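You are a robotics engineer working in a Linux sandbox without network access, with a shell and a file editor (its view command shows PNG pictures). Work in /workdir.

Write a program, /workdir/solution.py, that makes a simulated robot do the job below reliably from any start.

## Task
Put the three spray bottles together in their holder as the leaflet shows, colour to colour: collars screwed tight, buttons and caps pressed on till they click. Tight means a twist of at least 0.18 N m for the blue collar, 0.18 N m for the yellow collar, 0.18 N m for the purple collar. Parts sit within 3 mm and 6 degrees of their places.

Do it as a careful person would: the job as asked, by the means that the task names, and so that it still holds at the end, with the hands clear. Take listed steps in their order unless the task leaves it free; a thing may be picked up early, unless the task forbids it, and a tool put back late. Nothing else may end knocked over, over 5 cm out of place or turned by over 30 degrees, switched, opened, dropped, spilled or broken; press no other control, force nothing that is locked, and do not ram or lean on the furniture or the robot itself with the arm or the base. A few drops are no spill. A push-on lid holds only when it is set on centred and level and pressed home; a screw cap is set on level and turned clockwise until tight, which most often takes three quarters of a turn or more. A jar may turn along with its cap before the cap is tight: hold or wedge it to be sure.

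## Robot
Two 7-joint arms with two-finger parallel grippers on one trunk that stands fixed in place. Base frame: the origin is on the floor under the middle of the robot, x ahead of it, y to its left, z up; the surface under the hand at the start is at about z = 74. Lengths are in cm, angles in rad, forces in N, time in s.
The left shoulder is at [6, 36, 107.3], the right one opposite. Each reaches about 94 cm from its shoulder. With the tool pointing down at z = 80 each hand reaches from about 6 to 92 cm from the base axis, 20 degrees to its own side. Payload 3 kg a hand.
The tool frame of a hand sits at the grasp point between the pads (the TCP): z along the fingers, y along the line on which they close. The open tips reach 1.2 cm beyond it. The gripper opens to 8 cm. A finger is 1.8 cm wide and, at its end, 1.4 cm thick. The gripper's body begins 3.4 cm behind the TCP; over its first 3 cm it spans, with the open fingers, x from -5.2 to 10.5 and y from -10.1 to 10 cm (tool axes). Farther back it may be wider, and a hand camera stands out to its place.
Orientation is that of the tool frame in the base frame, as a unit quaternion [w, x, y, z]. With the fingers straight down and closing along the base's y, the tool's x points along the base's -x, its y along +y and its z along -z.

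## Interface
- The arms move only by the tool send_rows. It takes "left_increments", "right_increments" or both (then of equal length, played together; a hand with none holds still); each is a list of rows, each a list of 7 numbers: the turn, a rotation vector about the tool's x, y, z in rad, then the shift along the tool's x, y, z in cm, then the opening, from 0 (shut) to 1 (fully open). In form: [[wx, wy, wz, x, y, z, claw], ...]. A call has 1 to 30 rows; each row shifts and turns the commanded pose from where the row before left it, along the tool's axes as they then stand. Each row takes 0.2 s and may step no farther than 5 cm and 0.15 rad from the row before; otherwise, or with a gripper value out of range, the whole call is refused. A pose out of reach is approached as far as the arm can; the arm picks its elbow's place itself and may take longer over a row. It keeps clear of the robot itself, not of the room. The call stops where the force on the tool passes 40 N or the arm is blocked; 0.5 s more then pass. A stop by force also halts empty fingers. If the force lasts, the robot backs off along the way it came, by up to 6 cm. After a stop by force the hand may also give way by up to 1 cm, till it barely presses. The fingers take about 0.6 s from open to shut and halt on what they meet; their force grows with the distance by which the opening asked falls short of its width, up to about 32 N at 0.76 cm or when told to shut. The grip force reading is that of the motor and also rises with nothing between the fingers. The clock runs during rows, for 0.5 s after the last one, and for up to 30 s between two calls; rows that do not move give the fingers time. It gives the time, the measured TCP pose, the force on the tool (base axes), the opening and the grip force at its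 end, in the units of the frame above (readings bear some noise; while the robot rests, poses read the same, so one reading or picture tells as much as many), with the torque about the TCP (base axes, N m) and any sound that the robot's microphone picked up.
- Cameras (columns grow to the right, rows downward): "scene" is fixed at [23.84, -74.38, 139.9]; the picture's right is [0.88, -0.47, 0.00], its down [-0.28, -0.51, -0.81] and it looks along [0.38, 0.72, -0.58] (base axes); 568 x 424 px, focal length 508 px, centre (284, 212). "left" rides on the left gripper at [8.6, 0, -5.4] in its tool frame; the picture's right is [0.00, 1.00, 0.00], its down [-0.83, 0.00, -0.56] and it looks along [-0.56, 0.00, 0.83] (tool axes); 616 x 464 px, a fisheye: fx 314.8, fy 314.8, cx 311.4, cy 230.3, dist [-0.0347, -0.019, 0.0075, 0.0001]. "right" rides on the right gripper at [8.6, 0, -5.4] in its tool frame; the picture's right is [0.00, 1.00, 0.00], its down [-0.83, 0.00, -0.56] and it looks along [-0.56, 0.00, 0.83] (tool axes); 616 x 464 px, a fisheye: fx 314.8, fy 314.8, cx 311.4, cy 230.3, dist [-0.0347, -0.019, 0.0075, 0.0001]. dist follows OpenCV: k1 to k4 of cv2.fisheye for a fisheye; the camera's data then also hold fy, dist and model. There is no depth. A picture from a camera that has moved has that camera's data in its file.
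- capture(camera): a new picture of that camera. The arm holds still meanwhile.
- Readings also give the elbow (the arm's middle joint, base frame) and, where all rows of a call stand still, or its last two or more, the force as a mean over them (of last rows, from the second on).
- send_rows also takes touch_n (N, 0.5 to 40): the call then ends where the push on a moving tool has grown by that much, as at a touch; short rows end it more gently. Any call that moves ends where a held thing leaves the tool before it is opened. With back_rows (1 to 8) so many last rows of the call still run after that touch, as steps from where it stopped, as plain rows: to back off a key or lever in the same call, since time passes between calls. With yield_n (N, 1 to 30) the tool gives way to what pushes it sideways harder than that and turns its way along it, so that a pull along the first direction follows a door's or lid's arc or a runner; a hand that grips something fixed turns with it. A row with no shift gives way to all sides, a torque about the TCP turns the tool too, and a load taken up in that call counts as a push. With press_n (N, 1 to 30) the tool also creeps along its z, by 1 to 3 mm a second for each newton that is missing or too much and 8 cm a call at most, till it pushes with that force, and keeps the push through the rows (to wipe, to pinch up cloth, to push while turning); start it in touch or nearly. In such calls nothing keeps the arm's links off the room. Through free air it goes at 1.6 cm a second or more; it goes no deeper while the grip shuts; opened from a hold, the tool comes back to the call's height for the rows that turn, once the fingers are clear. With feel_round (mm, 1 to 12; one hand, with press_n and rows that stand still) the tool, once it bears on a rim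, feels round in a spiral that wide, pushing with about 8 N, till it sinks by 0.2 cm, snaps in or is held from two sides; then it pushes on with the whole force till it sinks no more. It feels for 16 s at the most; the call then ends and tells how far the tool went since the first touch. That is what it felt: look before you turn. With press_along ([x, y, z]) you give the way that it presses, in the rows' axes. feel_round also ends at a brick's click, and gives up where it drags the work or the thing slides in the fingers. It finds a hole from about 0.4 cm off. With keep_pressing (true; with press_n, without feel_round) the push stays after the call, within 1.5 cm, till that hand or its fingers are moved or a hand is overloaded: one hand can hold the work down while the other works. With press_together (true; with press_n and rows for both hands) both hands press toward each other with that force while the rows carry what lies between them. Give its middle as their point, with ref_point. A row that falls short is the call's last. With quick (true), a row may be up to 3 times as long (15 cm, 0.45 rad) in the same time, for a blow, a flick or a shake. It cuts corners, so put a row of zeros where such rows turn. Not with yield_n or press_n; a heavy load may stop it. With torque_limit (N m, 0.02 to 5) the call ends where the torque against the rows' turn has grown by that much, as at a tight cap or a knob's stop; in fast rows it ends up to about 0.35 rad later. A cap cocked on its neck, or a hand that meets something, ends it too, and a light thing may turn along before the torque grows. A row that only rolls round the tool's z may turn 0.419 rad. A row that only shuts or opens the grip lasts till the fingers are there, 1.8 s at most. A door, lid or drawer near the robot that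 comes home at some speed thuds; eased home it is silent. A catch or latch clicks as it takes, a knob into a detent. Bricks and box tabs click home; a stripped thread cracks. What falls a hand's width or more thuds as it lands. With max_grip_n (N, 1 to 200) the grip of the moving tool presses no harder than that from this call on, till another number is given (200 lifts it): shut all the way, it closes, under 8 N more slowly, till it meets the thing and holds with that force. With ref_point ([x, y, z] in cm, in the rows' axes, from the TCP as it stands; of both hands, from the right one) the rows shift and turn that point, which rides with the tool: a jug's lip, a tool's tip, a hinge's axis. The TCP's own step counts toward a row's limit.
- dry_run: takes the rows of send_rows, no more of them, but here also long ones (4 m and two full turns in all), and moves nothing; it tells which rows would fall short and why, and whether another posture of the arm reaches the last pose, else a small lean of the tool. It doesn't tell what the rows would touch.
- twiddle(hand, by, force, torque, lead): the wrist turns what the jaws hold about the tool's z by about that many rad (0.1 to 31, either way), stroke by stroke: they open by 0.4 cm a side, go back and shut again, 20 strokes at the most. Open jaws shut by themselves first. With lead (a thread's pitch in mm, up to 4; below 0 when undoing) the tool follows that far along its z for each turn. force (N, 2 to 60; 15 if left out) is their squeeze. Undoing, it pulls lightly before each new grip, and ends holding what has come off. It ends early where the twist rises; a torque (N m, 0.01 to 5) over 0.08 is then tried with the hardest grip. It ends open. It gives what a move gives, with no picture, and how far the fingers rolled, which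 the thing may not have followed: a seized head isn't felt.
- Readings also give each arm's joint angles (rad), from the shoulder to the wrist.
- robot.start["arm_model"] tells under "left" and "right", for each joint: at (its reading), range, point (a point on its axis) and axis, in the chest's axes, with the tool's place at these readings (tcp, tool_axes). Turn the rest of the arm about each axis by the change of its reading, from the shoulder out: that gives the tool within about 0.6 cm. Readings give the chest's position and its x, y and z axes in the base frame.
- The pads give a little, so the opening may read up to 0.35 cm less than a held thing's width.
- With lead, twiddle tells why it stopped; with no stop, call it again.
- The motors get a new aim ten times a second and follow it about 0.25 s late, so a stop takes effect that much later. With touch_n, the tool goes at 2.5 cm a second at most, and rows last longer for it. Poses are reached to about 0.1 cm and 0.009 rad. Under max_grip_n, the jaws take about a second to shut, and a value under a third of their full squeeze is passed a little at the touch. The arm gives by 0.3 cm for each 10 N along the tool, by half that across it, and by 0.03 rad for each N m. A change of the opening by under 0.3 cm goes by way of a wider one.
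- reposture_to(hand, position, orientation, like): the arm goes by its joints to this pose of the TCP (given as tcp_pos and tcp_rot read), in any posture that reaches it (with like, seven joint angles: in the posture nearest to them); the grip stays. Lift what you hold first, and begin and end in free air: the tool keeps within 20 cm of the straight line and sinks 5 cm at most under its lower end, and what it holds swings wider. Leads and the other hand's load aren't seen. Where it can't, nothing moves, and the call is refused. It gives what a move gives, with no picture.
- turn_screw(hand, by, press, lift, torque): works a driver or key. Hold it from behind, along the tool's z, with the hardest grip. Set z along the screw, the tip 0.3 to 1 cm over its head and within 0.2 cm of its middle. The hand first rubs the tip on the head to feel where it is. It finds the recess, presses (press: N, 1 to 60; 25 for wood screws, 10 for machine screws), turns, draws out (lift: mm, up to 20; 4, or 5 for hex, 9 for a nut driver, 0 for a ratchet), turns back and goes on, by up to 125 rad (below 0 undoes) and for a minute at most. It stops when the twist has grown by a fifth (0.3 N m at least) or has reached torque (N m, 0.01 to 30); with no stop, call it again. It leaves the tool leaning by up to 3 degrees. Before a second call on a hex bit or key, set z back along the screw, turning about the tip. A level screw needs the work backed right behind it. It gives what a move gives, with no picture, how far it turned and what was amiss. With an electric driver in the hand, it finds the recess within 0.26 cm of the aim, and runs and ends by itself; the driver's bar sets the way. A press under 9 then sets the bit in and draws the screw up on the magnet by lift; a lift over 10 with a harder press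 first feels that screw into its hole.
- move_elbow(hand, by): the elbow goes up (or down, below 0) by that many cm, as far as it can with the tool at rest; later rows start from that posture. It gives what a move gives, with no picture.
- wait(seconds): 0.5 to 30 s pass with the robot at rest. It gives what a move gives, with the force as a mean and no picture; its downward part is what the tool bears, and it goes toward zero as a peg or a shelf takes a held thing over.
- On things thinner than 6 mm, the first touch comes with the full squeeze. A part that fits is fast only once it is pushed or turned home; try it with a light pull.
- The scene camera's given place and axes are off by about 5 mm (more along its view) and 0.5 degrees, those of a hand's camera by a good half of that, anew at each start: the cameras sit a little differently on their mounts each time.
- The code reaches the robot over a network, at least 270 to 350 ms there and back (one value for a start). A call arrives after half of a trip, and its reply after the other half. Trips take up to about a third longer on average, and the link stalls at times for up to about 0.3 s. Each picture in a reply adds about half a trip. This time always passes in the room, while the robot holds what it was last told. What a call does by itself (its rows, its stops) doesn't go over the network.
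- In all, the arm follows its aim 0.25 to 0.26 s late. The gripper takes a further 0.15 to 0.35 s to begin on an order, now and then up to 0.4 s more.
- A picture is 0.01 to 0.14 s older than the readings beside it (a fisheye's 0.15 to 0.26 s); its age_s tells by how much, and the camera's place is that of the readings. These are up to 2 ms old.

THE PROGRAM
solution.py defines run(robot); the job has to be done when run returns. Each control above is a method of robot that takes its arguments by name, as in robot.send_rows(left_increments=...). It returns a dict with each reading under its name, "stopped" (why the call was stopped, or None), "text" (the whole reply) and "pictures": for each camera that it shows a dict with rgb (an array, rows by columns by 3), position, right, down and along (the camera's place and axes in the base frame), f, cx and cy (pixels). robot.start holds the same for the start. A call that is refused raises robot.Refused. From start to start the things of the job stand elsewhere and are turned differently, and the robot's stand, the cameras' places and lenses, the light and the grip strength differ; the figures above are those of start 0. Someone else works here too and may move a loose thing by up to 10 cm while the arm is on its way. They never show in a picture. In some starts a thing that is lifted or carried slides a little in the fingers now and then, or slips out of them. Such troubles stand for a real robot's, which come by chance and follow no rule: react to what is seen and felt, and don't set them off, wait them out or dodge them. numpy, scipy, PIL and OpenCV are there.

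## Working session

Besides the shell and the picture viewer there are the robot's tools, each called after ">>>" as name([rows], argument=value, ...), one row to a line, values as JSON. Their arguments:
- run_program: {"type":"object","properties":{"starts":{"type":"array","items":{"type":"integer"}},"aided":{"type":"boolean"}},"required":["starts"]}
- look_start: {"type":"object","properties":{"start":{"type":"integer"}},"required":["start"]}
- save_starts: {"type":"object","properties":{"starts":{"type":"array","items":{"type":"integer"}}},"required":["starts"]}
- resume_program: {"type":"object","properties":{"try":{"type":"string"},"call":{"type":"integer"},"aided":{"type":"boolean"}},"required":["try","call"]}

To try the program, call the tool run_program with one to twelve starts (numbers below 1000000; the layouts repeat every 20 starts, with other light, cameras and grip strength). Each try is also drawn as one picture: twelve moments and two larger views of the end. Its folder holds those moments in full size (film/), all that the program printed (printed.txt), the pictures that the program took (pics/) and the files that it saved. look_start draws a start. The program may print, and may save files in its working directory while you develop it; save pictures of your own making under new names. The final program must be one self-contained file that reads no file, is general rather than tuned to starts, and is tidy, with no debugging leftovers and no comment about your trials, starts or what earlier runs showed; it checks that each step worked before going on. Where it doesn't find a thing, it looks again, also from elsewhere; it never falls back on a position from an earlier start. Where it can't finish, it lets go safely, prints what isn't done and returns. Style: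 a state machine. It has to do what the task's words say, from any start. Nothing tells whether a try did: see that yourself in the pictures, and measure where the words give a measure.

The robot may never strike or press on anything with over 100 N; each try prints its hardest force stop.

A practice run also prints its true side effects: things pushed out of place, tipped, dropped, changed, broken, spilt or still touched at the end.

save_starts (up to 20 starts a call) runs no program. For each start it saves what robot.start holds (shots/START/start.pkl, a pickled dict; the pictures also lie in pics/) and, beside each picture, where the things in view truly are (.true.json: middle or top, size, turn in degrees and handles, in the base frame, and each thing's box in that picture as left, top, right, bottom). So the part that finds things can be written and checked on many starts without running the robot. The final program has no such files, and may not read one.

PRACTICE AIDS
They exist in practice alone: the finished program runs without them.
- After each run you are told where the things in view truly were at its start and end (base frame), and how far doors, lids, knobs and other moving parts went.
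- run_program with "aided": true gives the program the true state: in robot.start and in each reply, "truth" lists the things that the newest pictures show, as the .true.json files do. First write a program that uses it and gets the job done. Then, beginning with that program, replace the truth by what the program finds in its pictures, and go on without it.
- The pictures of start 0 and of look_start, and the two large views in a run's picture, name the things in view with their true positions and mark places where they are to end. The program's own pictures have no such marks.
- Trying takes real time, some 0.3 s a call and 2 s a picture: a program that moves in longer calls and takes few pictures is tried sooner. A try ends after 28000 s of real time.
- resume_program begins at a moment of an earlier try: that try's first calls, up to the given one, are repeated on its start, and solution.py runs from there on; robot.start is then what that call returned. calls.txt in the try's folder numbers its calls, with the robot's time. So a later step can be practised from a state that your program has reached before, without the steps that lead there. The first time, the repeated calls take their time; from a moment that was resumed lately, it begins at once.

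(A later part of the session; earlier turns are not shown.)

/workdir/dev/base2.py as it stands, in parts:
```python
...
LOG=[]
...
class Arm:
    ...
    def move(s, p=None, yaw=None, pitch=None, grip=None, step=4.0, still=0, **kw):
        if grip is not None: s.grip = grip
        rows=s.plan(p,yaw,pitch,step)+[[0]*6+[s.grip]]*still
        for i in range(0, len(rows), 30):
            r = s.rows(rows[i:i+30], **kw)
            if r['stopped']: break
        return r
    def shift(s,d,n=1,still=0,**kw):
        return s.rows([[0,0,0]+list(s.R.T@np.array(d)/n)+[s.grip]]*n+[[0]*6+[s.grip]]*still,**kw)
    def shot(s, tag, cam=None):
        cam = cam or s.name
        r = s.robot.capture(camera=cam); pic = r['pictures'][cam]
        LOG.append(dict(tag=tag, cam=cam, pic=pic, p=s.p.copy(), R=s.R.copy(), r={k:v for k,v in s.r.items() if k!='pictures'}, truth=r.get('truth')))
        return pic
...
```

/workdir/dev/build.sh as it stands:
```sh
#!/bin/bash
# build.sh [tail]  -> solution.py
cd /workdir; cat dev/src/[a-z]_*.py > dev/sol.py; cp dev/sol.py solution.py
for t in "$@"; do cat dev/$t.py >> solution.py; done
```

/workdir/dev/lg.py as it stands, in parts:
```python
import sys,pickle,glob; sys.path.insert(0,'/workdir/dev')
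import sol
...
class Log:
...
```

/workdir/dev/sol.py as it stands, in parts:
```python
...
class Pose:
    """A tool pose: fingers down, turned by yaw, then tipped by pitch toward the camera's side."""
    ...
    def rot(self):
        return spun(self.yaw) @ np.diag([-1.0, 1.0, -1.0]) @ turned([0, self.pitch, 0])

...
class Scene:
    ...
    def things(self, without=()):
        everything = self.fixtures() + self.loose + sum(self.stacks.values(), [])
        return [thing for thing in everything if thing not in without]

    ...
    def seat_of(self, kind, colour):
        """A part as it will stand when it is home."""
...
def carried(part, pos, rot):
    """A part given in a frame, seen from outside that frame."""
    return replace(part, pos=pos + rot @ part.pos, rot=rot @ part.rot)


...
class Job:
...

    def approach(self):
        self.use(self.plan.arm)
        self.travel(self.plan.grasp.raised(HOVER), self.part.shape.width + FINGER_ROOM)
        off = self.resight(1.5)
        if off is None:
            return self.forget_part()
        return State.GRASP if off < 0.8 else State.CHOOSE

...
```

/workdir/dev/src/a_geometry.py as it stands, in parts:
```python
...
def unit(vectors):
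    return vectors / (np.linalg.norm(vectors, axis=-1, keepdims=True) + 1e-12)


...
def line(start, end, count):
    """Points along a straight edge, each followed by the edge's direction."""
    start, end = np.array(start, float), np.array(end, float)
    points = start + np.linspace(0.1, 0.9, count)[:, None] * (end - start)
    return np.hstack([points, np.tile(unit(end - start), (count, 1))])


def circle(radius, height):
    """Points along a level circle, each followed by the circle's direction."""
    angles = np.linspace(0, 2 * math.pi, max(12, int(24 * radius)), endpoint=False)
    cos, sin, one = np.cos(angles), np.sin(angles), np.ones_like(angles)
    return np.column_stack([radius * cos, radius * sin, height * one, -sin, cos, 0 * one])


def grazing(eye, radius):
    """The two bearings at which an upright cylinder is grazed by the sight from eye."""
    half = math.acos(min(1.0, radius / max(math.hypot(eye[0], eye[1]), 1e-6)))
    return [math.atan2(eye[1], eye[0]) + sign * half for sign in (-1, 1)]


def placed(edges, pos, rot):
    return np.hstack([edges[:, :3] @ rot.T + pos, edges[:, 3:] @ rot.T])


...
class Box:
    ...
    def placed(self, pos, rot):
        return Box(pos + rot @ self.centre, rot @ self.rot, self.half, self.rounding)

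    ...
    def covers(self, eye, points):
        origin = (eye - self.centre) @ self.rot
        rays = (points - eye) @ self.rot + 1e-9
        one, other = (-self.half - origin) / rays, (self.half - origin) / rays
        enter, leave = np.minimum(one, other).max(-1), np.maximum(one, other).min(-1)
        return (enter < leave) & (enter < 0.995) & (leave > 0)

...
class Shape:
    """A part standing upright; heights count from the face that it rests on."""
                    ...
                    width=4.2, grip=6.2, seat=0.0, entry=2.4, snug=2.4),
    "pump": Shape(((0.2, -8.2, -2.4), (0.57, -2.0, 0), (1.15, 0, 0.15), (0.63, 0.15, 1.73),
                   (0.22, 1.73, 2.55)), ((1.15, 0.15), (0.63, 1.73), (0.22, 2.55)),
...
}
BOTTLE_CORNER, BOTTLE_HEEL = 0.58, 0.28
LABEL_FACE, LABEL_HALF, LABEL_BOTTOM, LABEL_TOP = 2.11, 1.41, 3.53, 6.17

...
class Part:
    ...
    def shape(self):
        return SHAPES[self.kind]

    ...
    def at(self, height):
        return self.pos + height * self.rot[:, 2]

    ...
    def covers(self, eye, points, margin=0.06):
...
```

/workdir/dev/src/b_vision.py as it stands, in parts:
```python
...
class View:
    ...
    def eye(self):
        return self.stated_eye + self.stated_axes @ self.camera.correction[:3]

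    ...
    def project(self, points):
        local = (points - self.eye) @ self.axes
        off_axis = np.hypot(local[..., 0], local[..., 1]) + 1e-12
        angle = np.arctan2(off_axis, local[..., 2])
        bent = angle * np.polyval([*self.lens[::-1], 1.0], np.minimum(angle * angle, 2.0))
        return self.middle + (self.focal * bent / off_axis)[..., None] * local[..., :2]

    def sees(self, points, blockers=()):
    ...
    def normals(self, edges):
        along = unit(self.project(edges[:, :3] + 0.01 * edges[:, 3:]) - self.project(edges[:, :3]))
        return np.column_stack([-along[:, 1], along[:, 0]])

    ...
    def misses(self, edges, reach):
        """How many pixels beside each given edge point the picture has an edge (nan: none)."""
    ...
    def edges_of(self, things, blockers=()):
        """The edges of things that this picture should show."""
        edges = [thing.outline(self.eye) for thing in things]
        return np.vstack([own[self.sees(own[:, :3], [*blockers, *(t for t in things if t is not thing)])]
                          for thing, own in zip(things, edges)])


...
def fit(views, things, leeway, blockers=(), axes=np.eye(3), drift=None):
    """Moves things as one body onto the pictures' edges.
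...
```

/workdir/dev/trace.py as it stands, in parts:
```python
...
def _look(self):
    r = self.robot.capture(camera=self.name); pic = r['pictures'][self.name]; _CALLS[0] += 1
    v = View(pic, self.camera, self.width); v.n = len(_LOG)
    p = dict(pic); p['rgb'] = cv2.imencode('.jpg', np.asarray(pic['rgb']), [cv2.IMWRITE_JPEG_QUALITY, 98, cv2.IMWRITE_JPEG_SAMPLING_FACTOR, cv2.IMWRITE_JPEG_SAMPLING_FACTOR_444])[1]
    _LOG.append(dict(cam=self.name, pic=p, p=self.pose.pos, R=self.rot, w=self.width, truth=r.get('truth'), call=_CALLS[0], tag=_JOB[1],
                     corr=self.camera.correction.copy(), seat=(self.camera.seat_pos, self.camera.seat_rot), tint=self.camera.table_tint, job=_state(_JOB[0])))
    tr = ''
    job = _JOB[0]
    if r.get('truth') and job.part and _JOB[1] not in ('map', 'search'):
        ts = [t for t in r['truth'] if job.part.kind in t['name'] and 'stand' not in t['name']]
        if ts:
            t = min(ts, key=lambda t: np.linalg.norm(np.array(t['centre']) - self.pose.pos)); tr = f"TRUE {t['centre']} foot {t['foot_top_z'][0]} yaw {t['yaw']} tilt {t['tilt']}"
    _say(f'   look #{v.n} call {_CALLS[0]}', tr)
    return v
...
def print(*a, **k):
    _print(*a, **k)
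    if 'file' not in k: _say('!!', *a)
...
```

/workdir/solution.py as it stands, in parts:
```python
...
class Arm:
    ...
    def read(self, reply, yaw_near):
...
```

View /tmp/a.png

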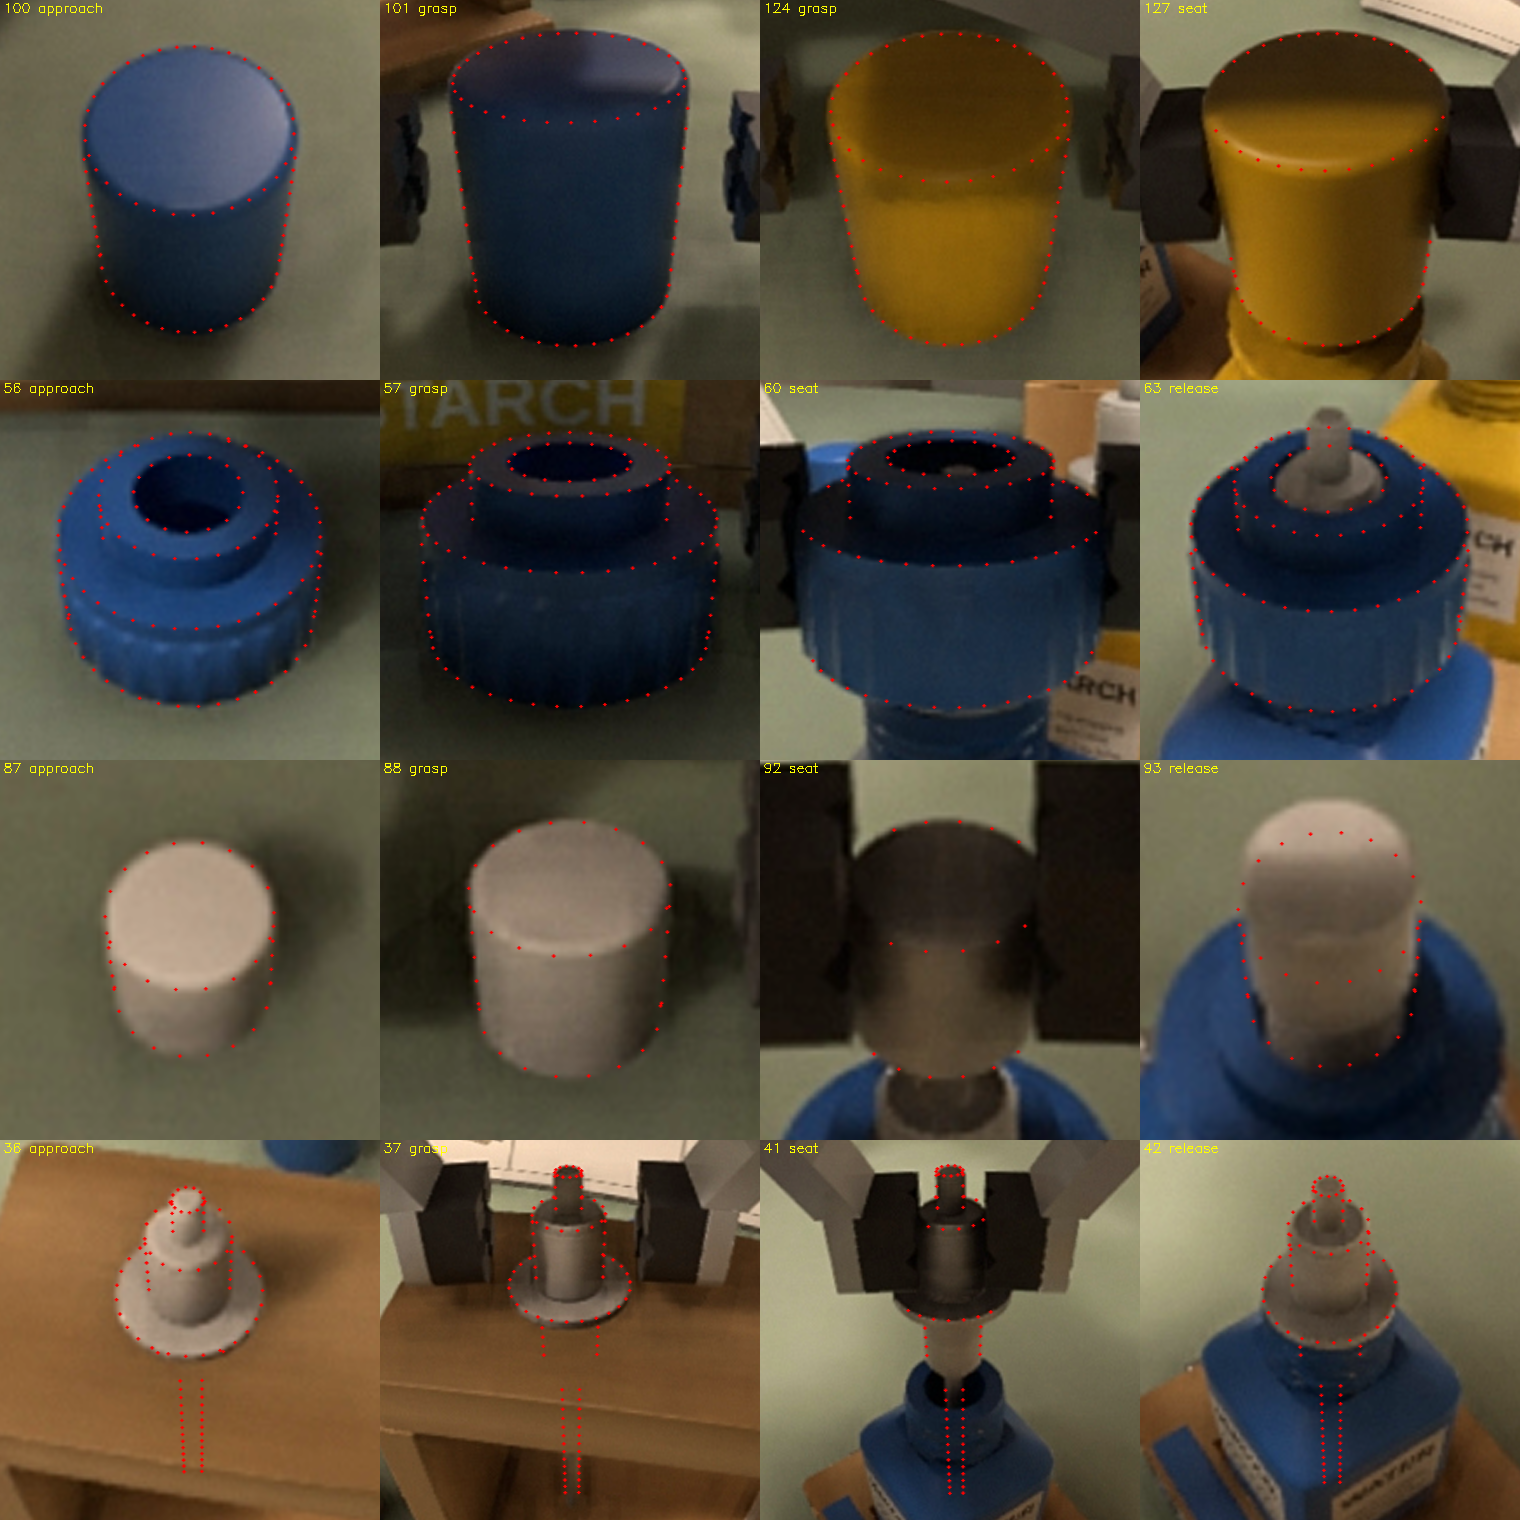

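```bash
cd /workdir; cat > dev/fitr.py <<'E'
import sys; sys.path.insert(0,'/workdir/dev')
from lg import *
from scipy.optimize import least_squares
L=Log('015'); V=[L[i] for i in range(8,len(L))]
sc0=V[8].scene
kind=sys.argv[1]
# rims: (r,z,which)  which: 0 all, 1 far half, -1 near half ; sides: (r0,z0,r1,z1)
M={'cap':([(1.54,0,0),(1.48,3.6,1),(1.48,3.6,-1)],[(1.54,0,1.54,3.5)]),
   'button':([(0.75,0,0),(0.75,1.43,1),(0.75,1.43,-1)],[(0.75,0,0.75,1.43)]),
   'collar':([(1.73,0,0),(1.71,1.64,1),(1.71,1.64,-1),(1.13,2.25,0),(0.69,2.25,0),(1.13,1.64,-1)],[(1.74,0,1.74,1.5),(1.13,1.65,1.13,2.25)]),
   'pump':([(1.15,0.15,1),(1.15,0.0,-1),(0.63,1.8,1),(0.63,1.8,-1),(0.22,2.55,0),(0.63,0.15,-1)],[(0.63,0.15,0.63,1.73),(0.22,1.8,0.22,2.55)])}[kind]
B=[p for p in sc0.loose if p.kind==kind]
P0=np.array([x for r in M[0] for x in r[:2]]+[x for s in M[1] for x in (s[0],s[2])]); n0=len(P0)
def outline(P,eye):
    E=[];ok=[];g=[]
    for i,(r,z,w) in enumerate(M[0]):
        e=circle(r,P[2*i+1])*[P[2*i]/r,P[2*i]/r,1,1,1,1]; c=unit(e[:,:2])@unit(eye[:2]); E.append(e); ok.append(np.ones(len(e),bool) if w==0 else -w*c>0.3); g.append(np.full(len(e),i))
    k=2*len(M[0])
    for i,(r0,z0,r1,z1) in enumerate(M[1]):
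        for b in grazing(eye,r0):
            c,s=math.cos(b),math.sin(b); a,d=P[k+2*i],P[k+2*i+1]
            E.append(line((a*c,a*s,z0),(d*c,d*s,z1),8)); ok.append(np.ones(8,bool)); g.append(np.full(8,len(M[0])+i))
    return np.vstack(E),np.concatenate(ok),np.concatenate(g)
X=np.r_[P0,np.concatenate([b.pos[:2] for b in B])]; X0=X.copy()
def ed(X,v,k):
    pos=np.r_[X[n0+2*k:n0+2*k+2],B[k].pos[2]]
    e,ok,g=outline(X[:n0],v.eye-pos); return placed(e,pos,np.eye(3)),ok,g
for it,reach in enumerate((3,2.5,2)):
    obs=[]
    for v in V:
        for k,b in enumerate(B):
            if np.linalg.norm(v.eye-b.pos)>24 or not any(p.kind==kind and np.linalg.norm(p.pos-b.pos)<0.5 for p in v.scene.loose): continue
            if v.l['w']<b.shape.width+0.5 and np.linalg.norm(v.tool_pos-b.pos)<4: continue
            e,ok,g=ed(X,v,k); bl=[t for t in v.scene.things() if np.linalg.norm(t.pos-b.pos)>0.5 or not isinstance(t,Part)]
            if v.job['held']: bl.append(carried(v.job['held'],v.tool_pos,v.tool_rot))
            ok&=v.sees(e[:,:3]+[0,0,0.03],bl); ok&=~replace(b,pos=np.r_[X[n0+2*k:n0+2*k+2],b.pos[2]]).covers(v.eye,e[:,:3],-0.1)
            if ok.sum()<10: continue
            m=np.full(len(e),np.nan); m[ok]=v.misses(e[ok],reach); tot=g[ok]; ok&=np.isfinite(m)
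            n=v.normals(e[ok]); obs.append((v,k,ok,v.project(e[ok,:3])+m[ok,None]*n,n,g[ok],tot))
    def res(X): return np.concatenate([((v.project(ed(X,v,k)[0][ok,:3])-uv)*n).sum(1) for v,k,ok,uv,n,g,_ in obs]+[(X-X0)*3])
    r=least_squares(res,X,loss='cauchy',f_scale=0.5,max_nfev=8); X=r.x
G=np.concatenate([o[5] for o in obs]); T=np.concatenate([o[6] for o in obs]); f=r.fun[:len(G)]
print(kind,len(obs),X[n0:])
for g,m in enumerate(M[0]+M[1]): print('  ',m,'->',X[2*g:2*g+2].round(3).tolist(),(T==g).sum(),np.median(abs(f[G==g])).round(2),(np.sum(abs(f[G==g])<1)/(T==g).sum()).round(2))
E
(python3 dev/fitr.py cap; python3 dev/fitr.py button) > /tmp/o1 & (python3 dev/fitr.py collar; python3 dev/fitr.py pump) > /tmp/o2; wait; cat /tmp/o1 /tmp/o2
```

```text
cap 52 [ 61.34 -30.16  32.98 -51.26  38.39 -28.24]
   (1.54, 0, 0) -> [1.553, 0.002] 1005 0.3 0.87
   (1.48, 3.6, 1) -> [1.479, 3.654] 588 0.34 0.93
   (1.48, 3.6, -1) -> [1.417, 3.686] 624 0.39 0.71
   (1.54, 0, 1.54, 3.5) -> [1.541, 1.535] 749 0.3 0.93
button 8 [ 39.72 -43.11  25.12 -52.55  54.07 -48.85]
   (0.75, 0, 0) -> [0.757, 0.007] 82 0.39 0.71
   (0.75, 1.43, 1) -> [0.722, 1.474] 50 0.15 1.0
   (0.75, 1.43, -1) -> [0.739, 1.438] 53 0.23 0.98
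   (0.75, 0, 0.75, 1.43) -> [0.754, 0.737] 104 0.25 0.88
collar 42 [ 35.88 -13.21  31.52   1.61  27.32  11.22]
   (1.73, 0, 0) -> [1.76, 0.08] 842 0.41 0.73
   (1.71, 1.64, 1) -> [1.701, 1.679] 498 0.25 0.92
   (1.71, 1.64, -1) -> [1.725, 1.676] 605 0.24 0.91
   (1.13, 2.25, 0) -> [1.122, 2.274] 938 0.32 0.82
   (0.69, 2.25, 0) -> [0.699, 2.266] 562 0.22 0.97
   (1.13, 1.64, -1) -> [1.111, 1.664] 401 0.32 0.78
   (1.74, 0, 1.74, 1.5) -> [1.777, 1.758] 564 0.41 0.78
   (1.13, 1.65, 1.13, 2.25) -> [1.068, 1.119] 562 0.46 0.8
pump 15 [ 51.88 -42.    50.62 -36.64  49.38 -31.27]
   (1.15, 0.15, 1) -> [1.123, 0.233] 95 0.24 0.92
   (1.15, 0.0, -1) -> [1.153, 0.187] 160 0.22 0.96
   (0.63, 1.8, 1) -> [0.557, 1.786] 67 0.24 0.94
   (0.63, 1.8, -1) -> [0.644, 1.884] 91 0.67 0.68
   (0.22, 2.55, 0) -> [0.175, 2.6] 162 0.38 0.82
   (0.63, 0.15, -1) -> [0.648, 0.203] 92 0.21 1.0
   (0.63, 0.15, 0.63, 1.73) -> [0.64, 0.652] 240 0.36 0.84
   (0.22, 1.8, 0.22, 2.55) -> [0.243, 0.243] 233 0.37 0.78
```

```bash
cd /workdir; python3 - <<'E'
s=open('dev/src/a_geometry.py').read()
i0=s.index('    "pump": Shape('); i1=s.index('}\nBOTTLE_CORNER')
s=s[:i0]+'''    "pump": Shape(((0.2, -8.2, -2.4), (0.57, -2.0, 0), (1.15, 0, 0.2), (0.64, 0.2, 1.72),
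                   (0.24, 1.72, 2.55)), ((1.14, 0.2), (0.58, 1.8), (0.19, 2.58)),
                  width=1.26, grip=1.6, seat=9.2, entry=8.2, snug=2.4),
    "collar": Shape(((1.76, 0, 1.6), (1.11, 1.6, 2.27)),
                    ((1.75, 0.06), (1.715, 1.68), (1.12, 2.27), (0.7, 2.27)),
                    width=3.45, grip=1.5, seat=8.0, entry=3.75, snug=1.7),
    "button": Shape(((0.75, 0, 1.45),), ((0.755, 0), (0.735, 1.455)),
                    width=1.47, grip=1.4, seat=11.03, entry=0.8, snug=0.8),
    "cap": Shape(((1.54, 0, 3.6),), ((1.55, 0), (1.46, 3.67)),
                 width=3.1, grip=2.6, seat=9.7, entry=2.8, snug=0.7),
'''+s[i1:]
open('dev/src/a_geometry.py','w').write(s)
E
dev/build.sh; sed -n '165,168p' runs/015_start3/calls.txt | cut -c1-120
cat dev/base2.py > solution.py; cat >> solution.py <<'E'
def run(robot):
    A=Arm(robot,'left'); A.grip=0.0
    c=np.array([43.72,-3.46]); rng=np.random.default_rng(0)
    for k in range(40):
        d=rng.uniform(-0.2,0.2,2)
        A.move(np.r_[c+d,86.2],step=1.0); p0=A.p.copy()
        A.shift([0,0,-0.75],n=5,touch_n=3)
        ok=A.p[2]<85.7; p1=A.p.copy()
        t=''
        if k%5==4:
            A.shot('x'); t=[(x['centre'],x['tilt']) for x in LOG[-1]['truth'] if x['name'] in('blue collar','spray pump') and abs(x['centre'][1]+3.5)<1]
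        print('IN ' if ok else 'hit',(p0[:2]-c).round(2),(p1[:2]-c).round(2),p1[2],A.f,A.m,t)
        A.shift([0,0,86.2-A.p[2]])
E
```

```text
165 314.1 s capture
166 316.8 s send_rows
167 317.2 s capture
168 318.8 s send_rows
```

>>> resume_program(try="015_start3", call=166, aided=true)

```text
start 3: the program ran to its end; ended at 469 s after 128 calls; force stops 0; side effects: spray collar0 is still touched; picture: runs/016_start3/film.png
truly, at the start (base frame, cm): blue bottle middle [51.7, -7.2, 78.6], turned 50.0 degrees; spray pump middle [49.4, -31.3, 80.9], turned -77.0 degrees; yellow bottle middle [59.1, -20.3, 78.6], turned 39.0 degrees; spray pump middle [50.6, -36.6, 80.9], turned -77.0 degrees; purple bottle middle [38.9, 10.4, 78.6], turned 85.0 degrees; spray pump middle [51.8, -42.0, 80.9], turned -77.0 degrees; blue collar middle [35.9, -13.2, 75.1], turned -55.0 degrees; spray button middle [25.1, -52.6, 74.7], turned -174.0 degrees; blue cap middle [61.3, -30.2, 75.8], turned 43.0 degrees; yellow collar middle [31.5, 1.6, 75.1], turned 40.0 degrees; spray button middle [54.0, -48.9, 74.7], turned 29.0 degrees; yellow cap middle [32.9, -51.3, 75.8], turned -46.0 degrees; purple collar middle [27.3, 11.2, 75.1], turned 134.0 degrees; spray button middle [39.7, -43.2, 74.7], turned 8.0 degrees; purple cap middle [38.4, -28.3, 75.8], turned -38.0 degrees; pump stand middle [50.6, -36.6, 78.8], turned -77.0 degrees
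truly, at the end (base frame, cm): blue bottle middle [43.8, -3.5, 79.4], turned 1.0 degrees; spray pump middle [43.8, -3.4, 81.2], turned -48.0 degrees; yellow bottle middle [43.8, -12.0, 79.4], turned 90.0 degrees; spray pump middle [43.7, -20.6, 81.2], turned -55.0 degrees; purple bottle middle [43.8, -20.6, 79.4], turned 90.0 degrees; spray pump middle [43.8, -12.0, 81.2], turned -43.0 degrees; blue collar middle [43.8, -3.3, 85.8], turned -122.0 degrees; spray button middle [25.1, -52.6, 74.7], turned -174.0 degrees; blue cap middle [61.3, -30.2, 75.8], turned 43.0 degrees; yellow collar middle [31.5, 1.6, 75.1], turned 40.0 degrees; spray button middle [54.0, -48.9, 74.7], turned 29.0 degrees; yellow cap middle [32.9, -51.3, 75.8], turned -46.0 degrees; purple collar middle [27.3, 11.2, 75.1], turned 134.0 degrees; spray button middle [39.7, -43.2, 74.7], turned 8.0 degrees; purple cap middle [38.4, -28.3, 75.8], turned -38.0 degrees; pump stand middle [50.6, -36.6, 78.8], turned -77.0 degrees
6], 1)]
hit [-0.19 -0.09] [-0.16 -0.13] 85.83 [ 0.2 -0.9  0.2] [-0.01  0.01  0.03] 
hit [0.05 0.01] [0.1  0.01] 85.82 [-0.5  0.   1.3] [ 0.   -0.01  0.  ] 
hit [0.1  0.02] [ 0.02 -0.06] 85.83 [-0.6  0.   0.3] [ 0.02  0.02 -0.03] 
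hit [0.19 0.17] [0.18 0.16] 85.81 [0.3 0.4 1.1] [ 0.02 -0.03  0.01] 
hit [0.11 0.07] [0.14 0.06] 85.82 [0.6 0.9 0.3] [-0.04  0.03 -0.01] [([43.7, -3.5, 81.2], 0), ([43.8, -3.3, 85.5], 1)]
hit [ 0.13 -0.04] [ 0.17 -0.09] 85.8 [-1.   0.8  1.4] [-0.01 -0.01  0.02] 
hit [-0.11  0.06] [-0.16  0.06] 85.85 [-0.7  0.1  1.2] [0.01 0.01 0.03] 
IN  [ 0.04 -0.09] [ 0.08 -0.09] 85.46 [ 0.  -0.2 -0.1] [ 0.01 -0.03 -0.01] 
hit [-0.04  0.13] [0.01 0.18] 85.82 [0.2 0.6 0.8] [-0.03 -0.04  0.  ] 
IN  [ 0.08 -0.11] [ 0.12 -0.15] 85.45 [0.5 0.8 0.4] [-0.01  0.01  0.02] [([43.7, -3.4, 81.2], 0), ([43.8, -3.5, 85.2], 1)]
IN  [ 0.02 -0.13] [ 0.01 -0.04] 85.42 [ 0.7 -0.1  0.4] [ 0.   -0.01 -0.05] 
IN  [ 0.08 -0.11] [ 0.07 -0.1 ] 85.44 [-0.5  0.5 -1.1] [0.02 0.   0.01] 
hit [0.01 0.19] [-0.06  0.17] 85.82 [ 0.  -0.5 -0.4] [-0.02  0.    0.01] 
hit [-0.11  0.05] [-0.16 -0.08] 85.83 [ 0.1 -0.2  0.3] [ 0.   -0.01 -0.02] 
hit [-0.22  0.11] [-0.15  0.21] 85.84 [-0.3  0.1  0.6] [-0.01 -0.06  0.01] [([43.7, -3.4, 81.2], 0), ([43.5, -3.1, 85.6], 1)]
IN  [ 0.09 -0.12] [ 0.13 -0.2 ] 85.45 [ 0.5  0.  -0.1] [ 0.    0.   -0.01] 
IN  [ 0.16 -0.16] [ 0.17 -0.2 ] 85.45 [0.  0.9 1.1] [-0.01 -0.05  0.03] 
hit [ 0.01 -0.11] [-0.07 -0.16] 85.8 [0.4 0.4 0.9] [0.03 0.01 0.  ] 
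hit [-0.11  0.04] [0.05 0.12] 85.83 [0.1 0.4 0.6] [ 0.02  0.03 -0.03] 
hit [-0.17 -0.14] [-0.12 -0.24] 85.83 [0.3 0.1 0.3] [0.06 0.02 0.03] [([43.8, -3.5, 81.2], 0), ([43.5, -3.6, 85.6], 1)]
hit [-0.04 -0.1 ] [-0.07 -0.1 ] 85.84 [-0.3  0.1  0.1] [-0.01 -0.01  0.02] 
hit [-0.24  0.03] [-0.22 -0.06] 85.82 [0.5 0.  0.9] [ 0.    0.02 -0.01] 
hit [-0.05  0.06] [-0.01  0.08] 85.81 [0.1 0.2 0.9] [-0.01  0.01  0.04] 
hit [-0.11  0.1 ] [-0.14  0.11] 85.82 [0.8 0.4 0.6] [ 0.    0.01 -0.02] 
IN  [-0.04 -0.14] [-0.08 -0.13] 85.5 [-0.5  0.  -0.8] [0.02 0.   0.03] [([43.7, -3.5, 81.2], 1), ([43.6, -3.4, 85.2], 0)]
hit [0.11 0.11] [0.11 0.09] 85.82 [-0.1  0.6  0.5] [ 0.    0.   -0.01] 
hit [-0.04  0.16] [-0.08  0.12] 85.82 [ 0.1 -0.1  1.2] [-0.02 -0.03  0.  ] 
IN  [ 0.   -0.02] [0.03 0.02] 85.47 [-0.6  0.1 -0.2] [ 0.01 -0.02  0.02] 
hit [0.1  0.16] [0.12 0.11] 85.81 [0.6 0.2 1. ] [-0.02  0.    0.05] 
IN  [0.17 0.01] [0.17 0.01] 85.42 [ 0.7 -1.   1.5] [-0.04  0.02 -0.01] [([43.8, -3.4, 81.2], 1), ([43.8, -3.3, 85.1], 1)]
```

```bash
cd /workdir; cat > dev/t_acc.py <<'E'
import sys; sys.path.insert(0,'/workdir/dev')
from lg import *
from collections import defaultdict
L=Log(sys.argv[1]); R=defaultdict(list)
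def true(v,p):
    ts=[t for t in v.truth or [] if p.kind in t['name'] and 'stand' not in t['name']]
    ts=[t for t in ts if np.linalg.norm(np.array(t['centre'][:2])-p.pos[:2])<0.8]
    return ts[0] if ts else None
for i in range(16,len(L)):
    v=L[i]; sc=v.scene
    if not v.job['steps']: continue
    held=[carried(v.job['held'],v.tool_pos,v.tool_rot)] if v.job['held'] else []
    ax=Pose(v.tool_pos,math.atan2(-v.tool_rot[0,1],v.tool_rot[1,1]),0).rot[:2,:2]
    stack=sc.stacks[v.job['steps'][0][1]]
    todo=[]
    if v.tag in('seat','release','screw'):
        for p in stack: todo.append((p,f'{p.kind} {v.tag} {v.job["steps"][0][0]}'+(' high' if held and held[0].pos[2]-sc.seat_of(*v.job['steps'][0]).pos[2]>held[0].shape.snug+1 else '')))
    if v.tag in('approach','grasp') and v.l['w']>v.job['part'].shape.width+.5: todo.append(([p for p in sc.loose if np.linalg.norm(p.pos-v.job['part'].pos)<.01][0],v.job['part'].kind+' '+v.tag))
    for p,key in todo:
        t=true(v,p)
        if not t: continue
        g=replace(p,pos=np.r_[t['centre'][:2],t['foot_top_z'][0]-p.shape.bottom if v.tag=='screw' else p.pos[2]])
        bl=sc.things(without=[p])+held
        (f,),s=fit([v],[g],(0.2,0.2,0,0,0,0.05*(p.kind=='bottle')),bl)
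        if s>0: R[key].append(np.r_[(f.pos-g.pos)[:2]@ax,s,len(v.edges_of([f],bl))])
    if held and v.tag=='seat':
        t=true(v,held[0])
        if t and t['tilt']<3:
            (f,),s=fit([v],held,(0.2,0.2,0,0,0,0),sc.things()); R['HELD '+f.kind].append(np.r_[(f.at((f.shape.top+f.shape.bottom)/2)-t['centre'])[:2]@ax,s,len(v.edges_of([f],sc.things()))])
for k in sorted(R): a=np.array(R[k]); print(f'{k:28s} n={len(a):2d} mean {a[:,:2].mean(0)} sd {a[:,:2].std(0)} sup {a[:,2].mean():.2f} min {a[:,2].min():.2f} pts {a[:,3].mean():.0f}')
E
python3 dev/t_acc.py 015
```

```text
HELD bottle                  n= 8 mean [ 0.06 -0.04] sd [0.06 0.05] sup 0.77 min 0.60 pts 64
HELD button                  n= 5 mean [-0.04  0.01] sd [0.03 0.02] sup 0.85 min 0.75 pts 16
HELD cap                     n= 2 mean [-0.07  0.02] sd [0.01 0.02] sup 0.83 min 0.83 pts 54
HELD collar                  n= 9 mean [-0.01  0.02] sd [0.03 0.04] sup 0.83 min 0.66 pts 88
HELD pump                    n= 8 mean [-0.06 -0.  ] sd [0.03 0.04] sup 0.82 min 0.74 pts 53
bottle approach              n= 3 mean [0.05 0.02] sd [0.03 0.06] sup 0.92 min 0.89 pts 101
bottle grasp                 n= 3 mean [ 0.05 -0.03] sd [0.03 0.08] sup 0.90 min 0.78 pts 72
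bottle release bottle        n= 3 mean [0.06 0.01] sd [0.08 0.03] sup 0.90 min 0.85 pts 85
bottle release button        n= 2 mean [ 0.02 -0.03] sd [0.   0.01] sup 0.97 min 0.94 pts 19
bottle release cap           n= 1 mean [ 0.01 -0.06] sd [0. 0.] sup 1.00 min 1.00 pts 18
bottle release collar        n= 3 mean [0.09 0.01] sd [0.04 0.04] sup 0.89 min 0.76 pts 42
bottle release pump          n= 3 mean [-0.    0.02] sd [0.08 0.02] sup 0.84 min 0.80 pts 38
bottle screw collar          n= 6 mean [0.05 0.02] sd [0.05 0.04] sup 0.91 min 0.81 pts 42
bottle seat button           n= 3 mean [ 0.   -0.02] sd [0.01 0.  ] sup 0.98 min 0.95 pts 34
bottle seat button high      n= 2 mean [ 0.03 -0.04] sd [0.01 0.02] sup 1.00 min 1.00 pts 30
bottle seat cap              n= 1 mean [-0.01 -0.01] sd [0. 0.] sup 1.00 min 1.00 pts 18
bottle seat cap high         n= 1 mean [ 0.   -0.05] sd [0. 0.] sup 1.00 min 1.00 pts 18
bottle seat collar           n=10 mean [ 0.08 -0.02] sd [0.03 0.03] sup 0.93 min 0.67 pts 44
bottle seat collar high      n= 3 mean [ 0.06 -0.03] sd [0.07 0.02] sup 0.93 min 0.85 pts 47
bottle seat pump             n= 5 mean [-0.02  0.01] sd [0.02 0.03] sup 0.94 min 0.89 pts 64
bottle seat pump high        n= 3 mean [-0.02 -0.01] sd [0.02 0.03] sup 0.83 min 0.76 pts 59
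button approach              n= 2 mean [0.01 0.07] sd [0.02 0.03] sup 0.89 min 0.86 pts 37
button grasp                 n= 2 mean [0.   0.07] sd [0.   0.02] sup 0.93 min 0.92 pts 37
button release button        n= 2 mean [ 0.   -0.02] sd [0.02 0.03] sup 0.88 min 0.81 pts 37
button seat cap high         n= 1 mean [ 0.09 -0.02] sd [0. 0.] sup 0.81 min 0.81 pts 21
cap approach                 n= 9 mean [-0.   -0.03] sd [0.03 0.05] sup 0.78 min 0.76 pts 74
cap grasp                    n= 9 mean [ 0.02 -0.03] sd [0.02 0.04] sup 0.74 min 0.70 pts 74
cap release cap              n= 1 mean [-0.09  0.  ] sd [0. 0.] sup 0.71 min 0.71 pts 55
collar approach              n= 3 mean [ 0.02 -0.  ] sd [0.01 0.01] sup 0.84 min 0.75 pts 123
collar grasp                 n= 3 mean [0.02 0.02] sd [0.05 0.01] sup 0.81 min 0.74 pts 113
collar release button        n= 2 mean [-0.04  0.  ] sd [0.01 0.01] sup 0.82 min 0.82 pts 92
collar release cap           n= 1 mean [-0.04 -0.02] sd [0. 0.] sup 0.79 min 0.79 pts 53
collar release collar        n= 3 mean [0.05 0.02] sd [0.04 0.06] sup 0.84 min 0.74 pts 107
collar screw collar          n= 6 mean [0.01 0.03] sd [0.06 0.04] sup 0.86 min 0.83 pts 104
collar seat button           n= 3 mean [-0.03 -0.01] sd [0.   0.01] sup 0.86 min 0.81 pts 85
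collar seat button high      n= 2 mean [-0.02 -0.02] sd [0.01 0.01] sup 0.85 min 0.84 pts 100
collar seat cap              n= 1 mean [-0.05  0.03] sd [0. 0.] sup 0.89 min 0.89 pts 54
collar seat cap high         n= 1 mean [-0.01 -0.02] sd [0. 0.] sup 0.83 min 0.83 pts 95
pump approach                n= 3 mean [-0.01  0.02] sd [0.04 0.03] sup 0.83 min 0.77 pts 65
pump grasp                   n= 3 mean [-0.03  0.02] sd [0.03 0.03] sup 0.78 min 0.77 pts 65
pump release collar          n= 3 mean [0.04 0.01] sd [0.09 0.02] sup 0.76 min 0.74 pts 31
pump release pump            n= 3 mean [-0.04 -0.03] sd [0.04 0.02] sup 0.80 min 0.73 pts 64
pump screw collar            n= 6 mean [0.04 0.02] sd [0.06 0.02] sup 0.83 min 0.71 pts 33
pump seat button             n= 1 mean [-0.13 -0.02] sd [0. 0.] sup 0.83 min 0.83 pts 12
pump seat button high        n= 2 mean [-0.02 -0.06] sd [0.03 0.01] sup 0.71 min 0.62 pts 32
pump seat collar high        n= 3 mean [0.07 0.01] sd [0.07 0.03] sup 0.80 min 0.74 pts 55
```

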